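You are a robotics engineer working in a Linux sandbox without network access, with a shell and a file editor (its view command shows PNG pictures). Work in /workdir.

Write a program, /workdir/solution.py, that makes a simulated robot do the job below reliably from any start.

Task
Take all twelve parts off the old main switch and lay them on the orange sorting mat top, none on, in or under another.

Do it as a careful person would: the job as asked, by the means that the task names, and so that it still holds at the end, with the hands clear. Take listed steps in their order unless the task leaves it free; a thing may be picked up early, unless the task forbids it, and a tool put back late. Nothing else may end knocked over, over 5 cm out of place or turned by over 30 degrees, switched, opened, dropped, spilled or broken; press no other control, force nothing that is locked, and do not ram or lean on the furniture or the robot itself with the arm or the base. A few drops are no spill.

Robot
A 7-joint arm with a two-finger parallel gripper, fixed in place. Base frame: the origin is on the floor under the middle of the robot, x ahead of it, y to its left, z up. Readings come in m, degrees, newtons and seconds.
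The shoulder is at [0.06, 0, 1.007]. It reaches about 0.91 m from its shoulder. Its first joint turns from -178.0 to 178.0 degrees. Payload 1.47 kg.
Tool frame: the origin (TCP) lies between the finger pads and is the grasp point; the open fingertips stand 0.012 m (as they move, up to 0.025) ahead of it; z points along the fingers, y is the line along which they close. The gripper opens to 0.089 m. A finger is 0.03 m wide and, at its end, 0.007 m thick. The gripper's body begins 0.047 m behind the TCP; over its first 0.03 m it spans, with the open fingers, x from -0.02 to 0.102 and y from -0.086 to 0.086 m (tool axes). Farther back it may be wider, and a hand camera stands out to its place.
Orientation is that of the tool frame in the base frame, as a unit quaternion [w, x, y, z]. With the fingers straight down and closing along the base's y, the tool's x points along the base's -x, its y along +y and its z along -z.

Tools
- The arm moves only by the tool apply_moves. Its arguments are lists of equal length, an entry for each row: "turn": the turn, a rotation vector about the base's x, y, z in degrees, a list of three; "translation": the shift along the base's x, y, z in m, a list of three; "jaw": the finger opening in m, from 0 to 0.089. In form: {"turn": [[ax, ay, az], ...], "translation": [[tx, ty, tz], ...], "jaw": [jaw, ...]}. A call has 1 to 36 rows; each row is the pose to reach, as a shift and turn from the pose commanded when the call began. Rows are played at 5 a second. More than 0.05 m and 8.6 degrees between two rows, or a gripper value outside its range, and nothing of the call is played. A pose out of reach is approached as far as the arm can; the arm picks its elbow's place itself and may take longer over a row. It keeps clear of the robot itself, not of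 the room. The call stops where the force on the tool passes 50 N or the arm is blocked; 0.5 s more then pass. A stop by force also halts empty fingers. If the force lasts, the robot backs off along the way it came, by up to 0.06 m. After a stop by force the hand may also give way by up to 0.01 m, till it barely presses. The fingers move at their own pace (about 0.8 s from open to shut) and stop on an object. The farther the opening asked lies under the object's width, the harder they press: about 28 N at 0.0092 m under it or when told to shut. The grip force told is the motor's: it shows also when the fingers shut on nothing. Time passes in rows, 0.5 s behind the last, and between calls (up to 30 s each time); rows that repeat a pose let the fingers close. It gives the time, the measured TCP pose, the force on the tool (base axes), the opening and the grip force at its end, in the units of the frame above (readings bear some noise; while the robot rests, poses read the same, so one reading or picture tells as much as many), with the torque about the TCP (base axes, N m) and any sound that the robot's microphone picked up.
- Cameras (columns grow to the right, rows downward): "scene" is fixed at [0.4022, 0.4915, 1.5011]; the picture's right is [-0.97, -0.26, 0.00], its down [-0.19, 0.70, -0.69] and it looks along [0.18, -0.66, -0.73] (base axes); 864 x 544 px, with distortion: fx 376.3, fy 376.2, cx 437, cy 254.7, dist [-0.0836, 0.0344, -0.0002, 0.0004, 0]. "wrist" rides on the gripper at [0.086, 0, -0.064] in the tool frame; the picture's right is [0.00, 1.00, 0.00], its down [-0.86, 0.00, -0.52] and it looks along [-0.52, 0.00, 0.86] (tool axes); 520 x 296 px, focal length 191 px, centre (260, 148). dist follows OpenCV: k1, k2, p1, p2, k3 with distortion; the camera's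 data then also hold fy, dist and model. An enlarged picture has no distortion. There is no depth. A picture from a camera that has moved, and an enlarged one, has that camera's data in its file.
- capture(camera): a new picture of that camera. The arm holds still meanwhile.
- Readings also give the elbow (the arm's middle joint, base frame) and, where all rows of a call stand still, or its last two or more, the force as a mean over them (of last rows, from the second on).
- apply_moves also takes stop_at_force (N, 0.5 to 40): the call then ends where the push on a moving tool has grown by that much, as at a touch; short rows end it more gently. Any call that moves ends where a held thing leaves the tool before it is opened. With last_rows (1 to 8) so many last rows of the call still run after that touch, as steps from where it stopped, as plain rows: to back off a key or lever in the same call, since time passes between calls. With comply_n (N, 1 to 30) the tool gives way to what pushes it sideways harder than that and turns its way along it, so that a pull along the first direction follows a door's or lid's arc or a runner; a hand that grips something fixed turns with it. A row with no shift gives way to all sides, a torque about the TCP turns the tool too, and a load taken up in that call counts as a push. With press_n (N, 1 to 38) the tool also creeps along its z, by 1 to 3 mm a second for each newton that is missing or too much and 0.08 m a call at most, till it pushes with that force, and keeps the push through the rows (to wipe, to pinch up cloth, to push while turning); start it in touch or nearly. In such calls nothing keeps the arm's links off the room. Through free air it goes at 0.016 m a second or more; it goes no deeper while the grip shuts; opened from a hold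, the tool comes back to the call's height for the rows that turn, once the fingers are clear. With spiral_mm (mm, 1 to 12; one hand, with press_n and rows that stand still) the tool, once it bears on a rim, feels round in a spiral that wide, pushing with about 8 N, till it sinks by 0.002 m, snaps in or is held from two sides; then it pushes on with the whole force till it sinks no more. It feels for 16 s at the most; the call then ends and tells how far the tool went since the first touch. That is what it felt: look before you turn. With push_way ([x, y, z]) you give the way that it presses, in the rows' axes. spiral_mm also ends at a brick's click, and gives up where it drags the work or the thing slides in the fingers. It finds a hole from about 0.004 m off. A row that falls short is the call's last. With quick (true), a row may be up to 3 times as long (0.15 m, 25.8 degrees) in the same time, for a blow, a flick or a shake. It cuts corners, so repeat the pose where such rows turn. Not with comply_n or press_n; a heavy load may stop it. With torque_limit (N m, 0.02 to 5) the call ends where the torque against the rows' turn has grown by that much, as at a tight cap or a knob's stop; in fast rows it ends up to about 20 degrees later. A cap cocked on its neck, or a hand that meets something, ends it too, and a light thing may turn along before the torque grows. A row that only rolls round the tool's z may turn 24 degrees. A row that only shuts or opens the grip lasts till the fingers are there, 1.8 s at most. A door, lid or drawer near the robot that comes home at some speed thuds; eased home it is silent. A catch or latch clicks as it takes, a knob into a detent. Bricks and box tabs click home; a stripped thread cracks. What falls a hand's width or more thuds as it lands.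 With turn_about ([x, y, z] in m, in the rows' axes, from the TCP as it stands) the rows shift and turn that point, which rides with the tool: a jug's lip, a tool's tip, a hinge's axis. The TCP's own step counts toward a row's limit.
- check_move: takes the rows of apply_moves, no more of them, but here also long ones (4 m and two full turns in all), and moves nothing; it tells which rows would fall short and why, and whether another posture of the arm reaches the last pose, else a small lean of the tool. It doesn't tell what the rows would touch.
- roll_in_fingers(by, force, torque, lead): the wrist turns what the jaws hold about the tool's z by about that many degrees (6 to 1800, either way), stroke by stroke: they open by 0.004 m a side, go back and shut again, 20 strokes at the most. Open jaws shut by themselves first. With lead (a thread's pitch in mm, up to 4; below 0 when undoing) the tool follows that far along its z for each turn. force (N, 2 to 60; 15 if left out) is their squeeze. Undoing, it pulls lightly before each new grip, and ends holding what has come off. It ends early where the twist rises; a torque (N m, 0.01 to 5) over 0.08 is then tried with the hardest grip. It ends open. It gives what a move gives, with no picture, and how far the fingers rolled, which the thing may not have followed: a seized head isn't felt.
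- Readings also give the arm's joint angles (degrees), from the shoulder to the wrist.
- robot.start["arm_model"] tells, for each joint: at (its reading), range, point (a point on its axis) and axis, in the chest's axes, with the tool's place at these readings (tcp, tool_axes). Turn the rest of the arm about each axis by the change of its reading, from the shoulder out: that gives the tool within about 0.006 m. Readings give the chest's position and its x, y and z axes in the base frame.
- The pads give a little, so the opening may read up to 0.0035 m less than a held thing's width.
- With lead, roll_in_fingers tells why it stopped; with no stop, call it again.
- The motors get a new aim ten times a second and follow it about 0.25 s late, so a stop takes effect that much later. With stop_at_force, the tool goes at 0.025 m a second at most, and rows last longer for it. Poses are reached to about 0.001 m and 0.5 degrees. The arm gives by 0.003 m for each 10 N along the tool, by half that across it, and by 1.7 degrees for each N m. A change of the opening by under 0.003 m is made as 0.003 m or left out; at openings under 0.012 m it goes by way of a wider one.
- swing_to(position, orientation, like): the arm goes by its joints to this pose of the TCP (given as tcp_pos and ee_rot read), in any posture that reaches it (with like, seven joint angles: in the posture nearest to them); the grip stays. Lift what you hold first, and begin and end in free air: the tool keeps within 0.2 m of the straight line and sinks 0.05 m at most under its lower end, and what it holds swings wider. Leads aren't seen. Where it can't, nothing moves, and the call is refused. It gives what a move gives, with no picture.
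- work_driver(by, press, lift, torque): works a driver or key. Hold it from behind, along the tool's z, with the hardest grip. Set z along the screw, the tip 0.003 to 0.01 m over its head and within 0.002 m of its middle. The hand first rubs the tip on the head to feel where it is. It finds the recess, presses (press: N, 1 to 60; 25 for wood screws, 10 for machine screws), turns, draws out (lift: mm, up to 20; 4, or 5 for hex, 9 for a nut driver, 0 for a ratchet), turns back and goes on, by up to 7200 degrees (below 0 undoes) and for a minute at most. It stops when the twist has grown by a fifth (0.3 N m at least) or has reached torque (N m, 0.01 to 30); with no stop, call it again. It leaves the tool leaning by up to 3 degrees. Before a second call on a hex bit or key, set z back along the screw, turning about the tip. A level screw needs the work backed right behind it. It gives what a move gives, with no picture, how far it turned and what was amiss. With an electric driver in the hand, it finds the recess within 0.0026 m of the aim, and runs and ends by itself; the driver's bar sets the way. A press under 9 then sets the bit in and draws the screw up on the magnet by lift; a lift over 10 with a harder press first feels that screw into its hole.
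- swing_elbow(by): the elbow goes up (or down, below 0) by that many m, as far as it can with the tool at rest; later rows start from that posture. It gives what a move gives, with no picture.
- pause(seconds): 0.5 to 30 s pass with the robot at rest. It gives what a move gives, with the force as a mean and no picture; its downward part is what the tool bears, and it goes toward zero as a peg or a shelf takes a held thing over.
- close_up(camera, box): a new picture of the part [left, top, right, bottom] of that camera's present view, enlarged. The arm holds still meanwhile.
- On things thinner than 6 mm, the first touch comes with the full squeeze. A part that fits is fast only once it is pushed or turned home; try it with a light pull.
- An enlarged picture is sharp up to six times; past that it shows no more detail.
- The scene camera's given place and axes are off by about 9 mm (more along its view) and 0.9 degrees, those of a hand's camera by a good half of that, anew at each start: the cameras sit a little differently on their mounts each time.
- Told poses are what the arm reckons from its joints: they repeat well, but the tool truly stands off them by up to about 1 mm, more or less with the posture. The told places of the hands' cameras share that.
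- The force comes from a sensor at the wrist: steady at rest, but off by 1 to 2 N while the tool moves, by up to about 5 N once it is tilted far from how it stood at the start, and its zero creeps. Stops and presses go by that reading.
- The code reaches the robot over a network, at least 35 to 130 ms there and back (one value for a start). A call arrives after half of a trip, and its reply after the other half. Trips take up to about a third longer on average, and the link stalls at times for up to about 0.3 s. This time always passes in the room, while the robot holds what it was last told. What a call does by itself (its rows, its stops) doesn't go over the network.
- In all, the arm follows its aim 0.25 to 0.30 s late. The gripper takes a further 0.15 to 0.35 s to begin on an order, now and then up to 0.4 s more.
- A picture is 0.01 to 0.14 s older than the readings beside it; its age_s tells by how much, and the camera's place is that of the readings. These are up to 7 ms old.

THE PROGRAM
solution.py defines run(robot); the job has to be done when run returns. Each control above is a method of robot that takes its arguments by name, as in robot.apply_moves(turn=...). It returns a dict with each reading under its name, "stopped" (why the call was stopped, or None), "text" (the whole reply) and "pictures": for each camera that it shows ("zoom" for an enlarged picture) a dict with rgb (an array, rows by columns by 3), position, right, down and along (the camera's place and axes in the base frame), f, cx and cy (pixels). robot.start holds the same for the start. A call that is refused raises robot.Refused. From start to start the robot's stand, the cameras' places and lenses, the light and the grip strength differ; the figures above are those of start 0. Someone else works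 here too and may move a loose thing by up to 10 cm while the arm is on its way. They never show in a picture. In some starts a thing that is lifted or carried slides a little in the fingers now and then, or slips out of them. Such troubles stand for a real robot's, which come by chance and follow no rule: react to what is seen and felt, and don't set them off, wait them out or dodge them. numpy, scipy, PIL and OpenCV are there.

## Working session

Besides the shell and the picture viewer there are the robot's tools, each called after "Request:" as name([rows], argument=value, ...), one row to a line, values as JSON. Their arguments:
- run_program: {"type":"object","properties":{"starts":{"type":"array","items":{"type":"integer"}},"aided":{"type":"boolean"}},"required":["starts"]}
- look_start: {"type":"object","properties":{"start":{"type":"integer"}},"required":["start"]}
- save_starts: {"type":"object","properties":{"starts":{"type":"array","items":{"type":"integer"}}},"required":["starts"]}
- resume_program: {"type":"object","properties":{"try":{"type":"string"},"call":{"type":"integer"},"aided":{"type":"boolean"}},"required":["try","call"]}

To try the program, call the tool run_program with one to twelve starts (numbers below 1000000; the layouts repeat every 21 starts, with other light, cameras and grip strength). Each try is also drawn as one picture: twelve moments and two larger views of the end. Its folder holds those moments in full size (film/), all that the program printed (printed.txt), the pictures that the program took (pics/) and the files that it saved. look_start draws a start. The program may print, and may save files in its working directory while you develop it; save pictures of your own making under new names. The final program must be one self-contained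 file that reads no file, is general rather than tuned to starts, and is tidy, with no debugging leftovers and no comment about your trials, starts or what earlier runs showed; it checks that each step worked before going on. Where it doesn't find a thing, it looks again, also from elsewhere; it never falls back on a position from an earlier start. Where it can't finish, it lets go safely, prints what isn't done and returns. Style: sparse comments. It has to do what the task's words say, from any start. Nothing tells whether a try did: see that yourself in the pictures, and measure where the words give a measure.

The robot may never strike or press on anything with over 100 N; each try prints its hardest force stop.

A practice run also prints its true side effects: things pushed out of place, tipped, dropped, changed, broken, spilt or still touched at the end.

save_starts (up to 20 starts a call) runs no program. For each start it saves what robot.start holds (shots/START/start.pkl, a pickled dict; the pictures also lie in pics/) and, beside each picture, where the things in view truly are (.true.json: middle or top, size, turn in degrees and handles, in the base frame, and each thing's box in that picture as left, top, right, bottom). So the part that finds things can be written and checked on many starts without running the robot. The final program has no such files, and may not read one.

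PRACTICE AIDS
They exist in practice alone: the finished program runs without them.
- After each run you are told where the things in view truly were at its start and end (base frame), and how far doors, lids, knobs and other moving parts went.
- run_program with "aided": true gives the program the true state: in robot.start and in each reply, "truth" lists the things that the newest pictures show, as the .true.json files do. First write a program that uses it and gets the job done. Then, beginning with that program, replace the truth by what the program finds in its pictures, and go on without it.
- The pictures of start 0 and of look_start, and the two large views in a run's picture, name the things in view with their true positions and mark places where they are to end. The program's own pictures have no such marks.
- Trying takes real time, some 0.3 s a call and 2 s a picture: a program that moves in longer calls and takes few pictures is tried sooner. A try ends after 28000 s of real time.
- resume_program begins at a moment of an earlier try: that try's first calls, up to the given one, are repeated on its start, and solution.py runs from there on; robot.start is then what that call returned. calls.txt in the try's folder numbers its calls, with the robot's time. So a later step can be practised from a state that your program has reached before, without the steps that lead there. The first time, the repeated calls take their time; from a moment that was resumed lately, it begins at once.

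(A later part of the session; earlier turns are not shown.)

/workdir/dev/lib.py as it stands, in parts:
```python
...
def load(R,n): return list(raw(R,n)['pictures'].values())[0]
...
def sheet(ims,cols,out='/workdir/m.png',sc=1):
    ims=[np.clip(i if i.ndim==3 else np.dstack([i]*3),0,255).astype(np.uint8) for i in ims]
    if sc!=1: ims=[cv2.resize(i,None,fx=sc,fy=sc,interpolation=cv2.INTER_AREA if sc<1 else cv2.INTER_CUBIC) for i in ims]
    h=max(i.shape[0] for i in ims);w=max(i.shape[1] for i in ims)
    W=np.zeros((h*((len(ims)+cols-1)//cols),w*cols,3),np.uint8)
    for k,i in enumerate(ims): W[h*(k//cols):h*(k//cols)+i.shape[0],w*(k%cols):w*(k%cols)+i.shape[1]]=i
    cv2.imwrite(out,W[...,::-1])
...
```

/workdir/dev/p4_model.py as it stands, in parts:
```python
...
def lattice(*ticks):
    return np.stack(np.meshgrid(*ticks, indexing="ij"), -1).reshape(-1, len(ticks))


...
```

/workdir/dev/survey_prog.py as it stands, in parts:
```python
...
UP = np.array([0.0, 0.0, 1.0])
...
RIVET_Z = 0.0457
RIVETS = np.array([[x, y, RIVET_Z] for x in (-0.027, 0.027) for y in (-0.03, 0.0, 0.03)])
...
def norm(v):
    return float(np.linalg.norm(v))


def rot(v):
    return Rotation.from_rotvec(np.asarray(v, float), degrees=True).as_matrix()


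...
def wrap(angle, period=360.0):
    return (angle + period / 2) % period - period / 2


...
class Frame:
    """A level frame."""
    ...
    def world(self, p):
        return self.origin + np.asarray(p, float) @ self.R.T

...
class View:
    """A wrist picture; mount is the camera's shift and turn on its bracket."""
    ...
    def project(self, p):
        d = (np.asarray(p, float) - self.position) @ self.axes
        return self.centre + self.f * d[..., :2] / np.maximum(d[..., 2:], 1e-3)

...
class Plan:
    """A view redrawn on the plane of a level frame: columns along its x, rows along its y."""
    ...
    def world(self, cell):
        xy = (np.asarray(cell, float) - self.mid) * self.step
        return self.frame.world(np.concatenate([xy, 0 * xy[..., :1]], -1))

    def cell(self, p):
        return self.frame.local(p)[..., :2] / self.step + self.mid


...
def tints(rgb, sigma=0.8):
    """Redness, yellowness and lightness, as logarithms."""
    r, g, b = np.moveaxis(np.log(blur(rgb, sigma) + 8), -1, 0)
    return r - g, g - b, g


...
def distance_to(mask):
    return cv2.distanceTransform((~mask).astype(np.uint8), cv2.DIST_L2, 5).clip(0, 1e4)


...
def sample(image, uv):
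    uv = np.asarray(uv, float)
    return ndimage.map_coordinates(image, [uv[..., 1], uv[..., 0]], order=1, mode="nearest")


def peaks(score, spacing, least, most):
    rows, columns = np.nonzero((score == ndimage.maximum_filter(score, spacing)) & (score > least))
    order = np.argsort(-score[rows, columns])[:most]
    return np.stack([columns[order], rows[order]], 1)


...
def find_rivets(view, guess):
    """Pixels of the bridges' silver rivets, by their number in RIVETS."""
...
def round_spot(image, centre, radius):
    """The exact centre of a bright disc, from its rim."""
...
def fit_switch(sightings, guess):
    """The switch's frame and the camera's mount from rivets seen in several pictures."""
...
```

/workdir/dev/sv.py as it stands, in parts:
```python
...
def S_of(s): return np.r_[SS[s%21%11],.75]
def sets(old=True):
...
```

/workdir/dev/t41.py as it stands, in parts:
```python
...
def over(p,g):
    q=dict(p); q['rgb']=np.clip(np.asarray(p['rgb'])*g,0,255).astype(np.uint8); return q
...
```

```bash
cd /workdir && export OMP_NUM_THREADS=1 && cat > dev/t42.py <<'E'
import sys; sys.path.insert(0,'dev')
from sv import *
from t41 import over
def spot2(view):
    depth, step, pad = 0.45, 0.002, 50
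    plan = Plan(view, Frame(view.position - depth * UP), (0.5, 0.6), step)
    red, yellow, _ = tints(plan.rgb, 1.0)
    colour = np.pad(plan.seen * (red + W * yellow), pad)
    rows, columns = plan.seen.shape
    probes = lattice([-0.031, -0.021, 0, 0.021, 0.031], np.arange(-3, 4) * 0.015, [0])
    trials = list(itertools.product(np.geomspace(0.7, 1.4, 13), np.arange(-90, 90, 10)))
    best, which = np.zeros((rows, columns), np.float32), np.zeros((rows, columns), int)
    for k, (scale, yaw) in enumerate(trials):
        shifts = np.round(probes @ rot([0, 0, yaw]).T * scale / step).astype(int) + pad
        grid = np.array([colour[v:v + rows, u:u + columns] for u, v, _ in shifts]).reshape(5, 7, rows, columns)
        ends = (grid[[0, 3]] + grid[[1, 4]]) / 2
        bars = ends[:, 1::2] - np.maximum(ends[:, :-1:2], ends[:, 2::2])
        if MODE==0: score = np.sqrt(np.maximum(bars.min((0, 1)),0) * np.maximum(bars.mean((0, 1)) - grid[2].std(0), 0))
        else: score = np.sqrt(np.maximum(bars.min((0, 1)),0) * np.maximum(ends[:, 1::2].mean((0, 1)) - grid[2].max(0), 0))
        which[score > best] = k
        best = np.maximum(best, score)
    frames = []
    for u, v in peaks(best, 41, 0.01, 3):
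        scale, yaw = trials[which[v, u]]
        point = view.position + (plan.world((u, v)) - view.position) / scale
        frames.append((Frame(point - RIVET_Z * UP, yaw),best[v,u]))
    return frames
if __name__=='__main__':
  W=float(sys.argv[1]); MODE=int(sys.argv[2])
  D=dict(sets(False))
  for s,g in [(39,1),(39,1.15),(1067,1.3),(1017,1.6),(1069,1),(1041,1),(1051,1),(1050,1)]:
    o=D[s]; S=S_of(s); line=f'{s} {g} '; t=time.time()
    for p in o['look']:
        fr=spot2(View(over(p,g),np.zeros(6)))
        ok=[(c,norm(f.origin-S),f.yaw) for f,c in fr if norm(f.origin-S)<0.07 and abs(wrap(f.yaw,180))<25]
        bad=[c for f,c in fr if not(norm(f.origin-S)<0.07 and abs(wrap(f.yaw,180))<25)]
        line+=(f'{ok[0][0]:.2f}({ok[0][1]*1e3:2.0f},{ok[0][2]:.0f})' if ok else '----------')+f'/{max(bad,default=0):.2f}  '
    print(line,round((time.time()-t)/6,1))
E
grep -n "def lattice" -A3 dev/p4_model.py; python3 dev/t42.py 1 0 > /tmp/a & python3 dev/t42.py 1 1 > /tmp/b; wait; cat /tmp/a /tmp/b
```

```text
3:def lattice(*ticks):
4-    return np.stack(np.meshgrid(*ticks, indexing="ij"), -1).reshape(-1, len(ticks))
5-
6-
39 1 0.08(15,0)/0.03  0.31(21,0)/0.05  0.16(15,0)/0.03  0.10(38,10)/0.03  0.01(61,10)/0.02  0.10(18,10)/0.08   4.1
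39 1.15 0.09(17,10)/0.04  0.35(10,0)/0.05  0.17(15,0)/0.04  0.08(38,10)/0.04  ----------/0.07  0.13(43,10)/0.10   3.7
1067 1.3 0.14(17,10)/0.04  0.50(25,0)/0.04  0.20(20,0)/0.08  0.11(11,10)/0.03  0.06(67,0)/0.03  0.23(12,0)/0.04   4.2
1017 1.6 0.15(66,10)/0.04  0.68(37,0)/0.05  0.29(11,0)/0.05  0.08(17,0)/0.04  0.16(70,0)/0.03  0.13(67,10)/0.06   3.6
1069 1 0.27(12,0)/0.02  0.40(41,0)/0.02  0.55(13,0)/0.01  0.31(12,0)/0.03  0.49(15,0)/0.02  0.32(11,0)/0.04   3.4
1041 1 0.36(19,0)/0.03  0.46(42,0)/0.03  0.42(43,0)/0.03  ----------/0.36  0.36(19,0)/0.04  0.48(21,0)/0.02   3.2
1051 1 0.30(12,0)/0.03  0.29(14,0)/0.03  0.41(45,0)/0.03  0.13(11,0)/0.03  0.38(12,0)/0.04  0.32(41,0)/0.03   3.2
1050 1 0.34(13,0)/0.03  0.36(57,0)/0.06  0.18(12,0)/0.04  0.38(11,0)/0.03  ----------/0.02  0.31(12,0)/0.03   3.1
39 1 0.15(14,0)/0.04  0.40(12,0)/0.08  0.25(17,0)/0.06  0.17(67,10)/0.04  ----------/0.04  0.17(14,0)/0.05   3.3
39 1.15 0.14(16,0)/0.05  0.44(13,0)/0.04  0.22(17,0)/0.06  0.14(38,10)/0.05  ----------/0.03  0.18(43,10)/0.07   3.1
1067 1.3 0.18(17,10)/0.06  0.52(45,0)/0.07  0.28(41,0)/0.06  0.15(11,10)/0.05  ----------/0.08  0.32(12,0)/0.05   3.5
1017 1.6 0.25(66,10)/0.08  0.65(37,0)/0.07  0.43(11,0)/0.08  0.11(17,0)/0.08  0.25(70,0)/0.08  0.21(67,10)/0.08   3.4
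1069 1 0.36(39,0)/0.06  0.43(41,0)/0.03  0.61(13,0)/0.02  0.35(12,0)/0.04  0.57(15,0)/0.07  0.40(11,0)/0.05   3.0
1041 1 ----------/0.43  0.58(42,0)/0.05  0.55(43,0)/0.04  ----------/0.44  0.44(19,0)/0.06  0.56(43,0)/0.03   3.1
1051 1 0.37(12,0)/0.08  0.45(38,0)/0.08  0.49(45,0)/0.11  0.20(11,0)/0.06  0.39(41,0)/0.08  0.39(41,0)/0.08   2.8
1050 1 0.43(14,0)/0.05  0.42(15,0)/0.05  0.24(43,0)/0.04  0.46(11,0)/0.06  ----------/0.05  0.41(13,0)/0.04   2.8
```

```bash
cd /workdir && export OMP_NUM_THREADS=1 && cat > dev/t43.py <<'E'
import sys; sys.path.insert(0,'dev')
from sv import *
from t41 import over
EPS,RAD,WID=0.02,0.0026,0.0005
def riv2(view, guess, dbg=None):
    step = 0.0003
    plan = Plan(view, Frame(guess.world([0, 0, RIVET_Z]), guess.yaw), (0.07, 0.07), step)
    slopes = np.gradient(sum(tints(plan.rgb, 1.0)[:2]))
    spokes = np.mgrid[-15:16, -15:16] * step
    rim = np.exp(-0.5 * ((np.hypot(*spokes) - RAD) / WID) ** 2)
    roundness = sum(cv2.filter2D(slope / (np.hypot(*slopes) + EPS), -1, spoke * rim / (RAD * rim.sum()))
                    for slope, spoke in zip(slopes, spokes))
    cells = peaks(plan.seen * roundness, 25, 0.25, 12)
    if dbg is not None: dbg+=[plan.rgb,roundness*300]
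    if len(cells) < 5:
        return {}
    spots, model = cells @ [1, 1j], RIVETS[:, :2] @ [1, 1j] / step
    best, least = None, np.inf
    for (a, b), (i, j) in itertools.product(((0, 5), (2, 3)), itertools.permutations(range(len(spots)), 2)):
        gain = (spots[j] - spots[i]) / (model[b] - model[a])
        if 0.8 < abs(gain) < 1.25 and abs(np.angle(gain, deg=True)) < 30:
            gaps = abs((spots[i] + gain * (model - model[a]))[:, None] - spots)
            cost = np.minimum(gaps.min(1), 6).sum()
            if cost < least:
                best, least = gaps, cost
    if best is None or (best.min(1) < 6).sum() < 5:
        return {}
    def fine(c):
        u,v=c; w=np.maximum(roundness[v-3:v+4,u-3:u+4]-0.8*roundness[v,u],0)
        return c+np.array(ndimage.center_of_mass(w))[::-1]-3
    return {k: view.project(plan.world(fine(cells[best[k].argmin()])))
            for k in range(len(RIVETS)) if best[k].min() < 6}
if __name__=='__main__':
  D=dict(sets(True)); tot={0:[],1:[]}
  if len(sys.argv)>1: EPS,RAD,WID=map(float,sys.argv[1:4])
  for s,g in [(39,1),(39,1.15),(1067,1.3),(1017,1.6),(1050,1.5)]+[(s,1) for s in D if s!=39]:
    o=D[s]; S=S_of(s); line=f'{s:4d} {g:4.2f} '; G=Frame(S+[.008,-.005,.01],4)
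    for m,fn in enumerate((find_rivets,riv2)):
        sights=[(st[2][0][1],fn(View(st[2][0][1],np.zeros(6)),G)) for st in o['stations']]
        line+=' | '+''.join(str(len(r)) for _,r in sights)
        sights=[x for x in sights if x[1]]
        if sights:
            f,mo,e=fit_switch(sights,Frame(S)); line+=f' {str(((f.origin-S)*1e3).round(1)):18s} {f.yaw:5.2f} res {e:.2f}'
            tot[m].append([*((f.origin-S)*1e3),f.yaw,e,len(sights)])
    if s>=39 or '0' in line.split('|')[2][:6]: print(line)
  for m in tot: print(m,np.mean(tot[m],0).round(2),np.std(tot[m],0).round(2),abs(np.array(tot[m])).max(0).round(2))
  dbg=[]
  for st in D[39]['stations']: riv2(View(st[2][0][1],np.zeros(6)),Frame(S_of(39)),dbg)
  sheet(dbg[::2]+dbg[1::2],5,sc=0.7)
E
python3 dev/t43.py
```

```text
  39 1.00  | 60566 [1.8 0.7 0.9]       0.09 res 0.20 | 60666 [1.7 0.6 0.2]       0.10 res 0.23
  39 1.15  | 60566 [1.8 0.7 0.9]       0.09 res 0.20 | 60666 [1.7 0.6 0.2]       0.10 res 0.23
1067 1.30  | 65666 [ 0.3 -0.8  0.5]    0.03 res 0.23 | 65666 [ 0.3 -0.8  0.3]    0.01 res 0.31
1017 1.60  | 66066 [-0.2  0.1 -0.2]   -0.00 res 0.23 | 66066 [-0.3  0.1 -0.3]   -0.01 res 0.24
1050 1.50  | 65666 [-0.3 -0.4  0.5]    0.02 res 0.19 | 65666 [-0.2 -0.4  0.4]    0.01 res 0.22
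1017 1.00  | 66066 [-0.2  0.1 -0.2]   -0.00 res 0.23 | 66066 [-0.3  0.1 -0.3]   -0.01 res 0.24
1021 1.00  | 65666 [ 0.7 -0.3  1.7]   -0.21 res 0.21 | 65666 [ 0.8 -0.4  1.7]   -0.26 res 0.23
1023 1.00  | 66666 [0.4 0.8 1.2]      -0.08 res 0.19 | 66566 [0.5 0.7 1. ]      -0.14 res 0.32
1028 1.00  | 65666 [-0.5 -0.2 -0.1]   -0.05 res 0.21 | 66666 [-0.5 -0.2 -0.7]   -0.03 res 0.30
1041 1.00  | 66066 [-1.1 -1.2  0.2]   -0.16 res 0.27 | 66066 [-1.  -1.2 -0.3]   -0.15 res 0.26
1046 1.00  | 65666 [ 0.6 -0.3 -0.1]   -0.19 res 0.34 | 65666 [ 0.6 -0.4 -0.2]   -0.26 res 0.35
1050 1.00  | 65666 [-0.3 -0.4  0.5]    0.02 res 0.19 | 65666 [-0.2 -0.4  0.4]    0.01 res 0.22
1051 1.00  | 65666 [ 1.  -0.3 -0.4]   -0.06 res 0.30 | 65666 [ 1.1 -0.3 -0.4]   -0.10 res 0.28
1067 1.00  | 65666 [ 0.3 -0.8  0.5]    0.03 res 0.23 | 65666 [ 0.3 -0.8  0.3]    0.01 res 0.31
1069 1.00  | 65660 [1.8 0.1 0.6]      -0.05 res 0.19 | 65660 [1.9 0.  0.6]      -0.07 res 0.19
1071 1.00  | 65666 [-0.4  0.7  1. ]    0.05 res 0.31 | 65666 [-0.4  0.6  0.9]    0.04 res 0.33
0 [ 0.22 -0.26  0.37 -0.09  0.27  4.82] [0.72 0.73 1.04 0.15 0.07 0.39] [1.84 1.64 4.47 0.4  0.53 5.  ]
1 [ 0.22 -0.29  0.18 -0.1   0.27  4.82] [0.73 0.73 1.02 0.15 0.07 0.39] [1.93 1.77 4.5  0.46 0.5  5.  ]
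```

View /workdir/m.png

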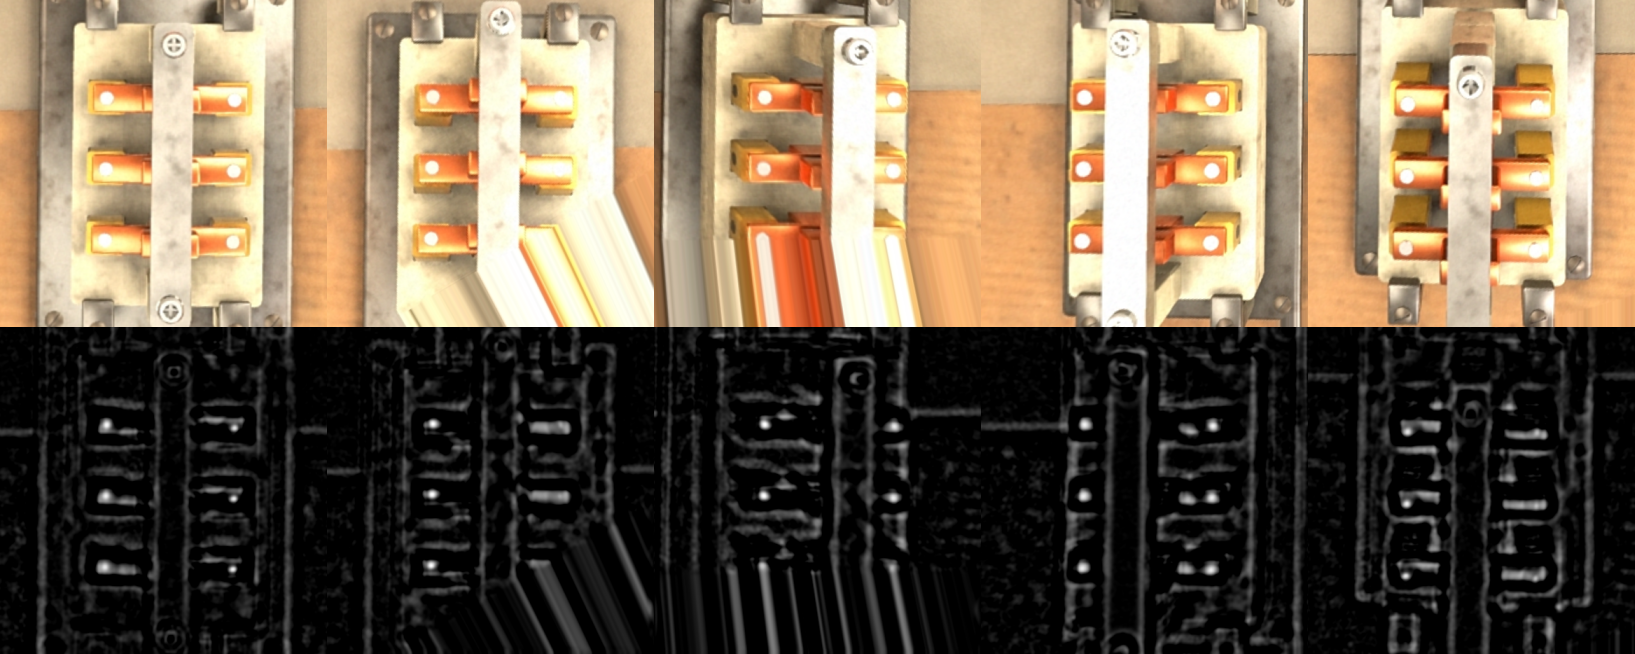

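```bash
cd /workdir && export OMP_NUM_THREADS=1 && cat > dev/t44.py <<'E'
import sys; sys.path.insert(0,'dev')
from sv import *
from t41 import over
step=0.0003
def old(plan):
    pale = -sum(tints(plan.rgb, 1.0)[:2])
    y, x = np.mgrid[-15:16, -15:16] * step
    radius, angle = np.hypot(x, y), np.degrees(np.arctan2(y, x))
    sides = []
    for direction in range(0, 360, 60):
        sector = abs(wrap(angle - direction)) <= 35
        inner, outer = sector & (radius < 0.002), sector & (radius > 0.003) & (radius < 0.0042)
        sides.append(cv2.filter2D(pale, -1, (inner / inner.sum() - outer / outer.sum()).astype(np.float32)))
    cells = peaks(np.where(plan.seen, np.min(sides, 0), 0), 25, 0.12, 14)
    return cells,lambda c:round_spot(pale,c,0.0025/step)
def ring(EPS,RAD,WID,rs=False,mn=False):
  def f(plan):
    col=sum(tints(plan.rgb, 1.0)[:2])
    slopes = np.gradient(col)
    spokes = np.mgrid[-15:16, -15:16] * step
    rim = np.exp(-0.5 * ((np.hypot(*spokes) - RAD) / WID) ** 2)
    parts = [cv2.filter2D(slope / (np.hypot(*slopes) + EPS), -1, spoke * rim / (RAD * rim.sum())) for slope, spoke in zip(slopes, spokes)]
    roundness=2*np.sqrt(np.prod(np.maximum(parts,0),0)) if mn else sum(parts)
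    cells = peaks(plan.seen * roundness, 25, 0.2, 14)
    def fine(c):
        u,v=c; w=np.maximum(roundness[v-3:v+4,u-3:u+4]-0.8*roundness[v,u],0)
        return c+np.array(ndimage.center_of_mass(w))[::-1]-3
    return cells,(lambda c:round_spot(-col,c,0.0025/step)) if rs else fine
  return f
M={'old':old,'r.02':ring(.02,.0026,.0005),'r.02 g':ring(.02,.0026,.0005,mn=True),'r.02 g rs':ring(.02,.0026,.0005,True,True),'r.03 g .0028':ring(.03,.0028,.0004,mn=True),'r.01 g .0028':ring(.01,.0028,.0004,mn=True),'r.05 g .003':ring(.05,.003,.0004,mn=True)}
D=dict(sets(False))
res={(m,k):[] for m in M for k in (0,1)}
for s,g in [(39,1),(39,1.15),(1067,1.3),(1017,1.6),(1050,1.5)]+[(s,1) for s in D if s!=39]:
    o=D[s]; S=S_of(s)
    sights=[(st[2][0][1],find_rivets(View(st[2][0][1],np.zeros(6)),Frame(S))) for st in o['stations']]
    f,mo,e=fit_switch([x for x in sights if x[1]],Frame(S))
    pics=[p for p,_ in sights]+([load('runs/019_start39',f'c{n:03d}') for n in (9,17,26)] if s==39 else [])
    for p in pics:
        plan=Plan(View(over(p,g),mo),Frame(f.world([0,0,RIVET_Z]),f.yaw),(.07,.07),step)
        true=plan.cell(f.world(RIVETS)); true=true[sample(distance_to(~plan.seen),true)>12]
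        for m,fn in M.items():
            cells,fine=fn(plan)
            for t in true:
                d=np.linalg.norm(cells-t,axis=1)
                res[m,int(s==39 or g>1)].append(norm(fine(cells[d.argmin()])-t)*.3 if len(d) and d.min()<6 else np.nan)
for k,r in res.items(): print(k,'hit %.2f rms %.3f max %.2f'%(np.isfinite(r).mean(),np.sqrt(np.nanmean(np.square(r))),np.nanmax(r)))
E
python3 dev/t44.py
```

```text
('old', 0) hit 0.99 rms 0.250 max 1.19
('old', 1) hit 0.83 rms 0.322 max 1.41
('r.02', 0) hit 1.00 rms 0.272 max 1.24
('r.02', 1) hit 0.93 rms 0.369 max 1.13
('r.02 g', 0) hit 1.00 rms 0.273 max 1.24
('r.02 g', 1) hit 0.92 rms 0.371 max 1.13
('r.02 g rs', 0) hit 1.00 rms 0.251 max 1.19
('r.02 g rs', 1) hit 0.92 rms 0.323 max 1.11
('r.03 g .0028', 0) hit 0.99 rms 0.268 max 1.23
('r.03 g .0028', 1) hit 0.92 rms 0.363 max 1.13
('r.01 g .0028', 0) hit 1.00 rms 0.280 max 1.24
('r.01 g .0028', 1) hit 0.93 rms 0.380 max 1.13
('r.05 g .003', 0) hit 0.99 rms 0.270 max 1.23
('r.05 g .003', 1) hit 0.90 rms 0.374 max 1.83
```

```bash
cd /workdir && export OMP_NUM_THREADS=1 && cat > dev/t45.py <<'E'
import sys; sys.path.insert(0,'dev')
from sv import *
from t41 import over
D=dict(sets(False)); ims=[]
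for s,g in [(39,1),(1067,1.3),(1051,1),(1041,1)]:
  for p in (D[s]['mat'],D[s]['look'][0]):
    rgb=over(p,g)['rgb'][:200]; r,y,_=tints(rgb)
    ims+=[rgb,r*250,(r+y)*140,(y-1.5*r)*300+60]
sheet(ims,4,sc=.8)
E
python3 dev/t45.py
```

```text
(no output)
```

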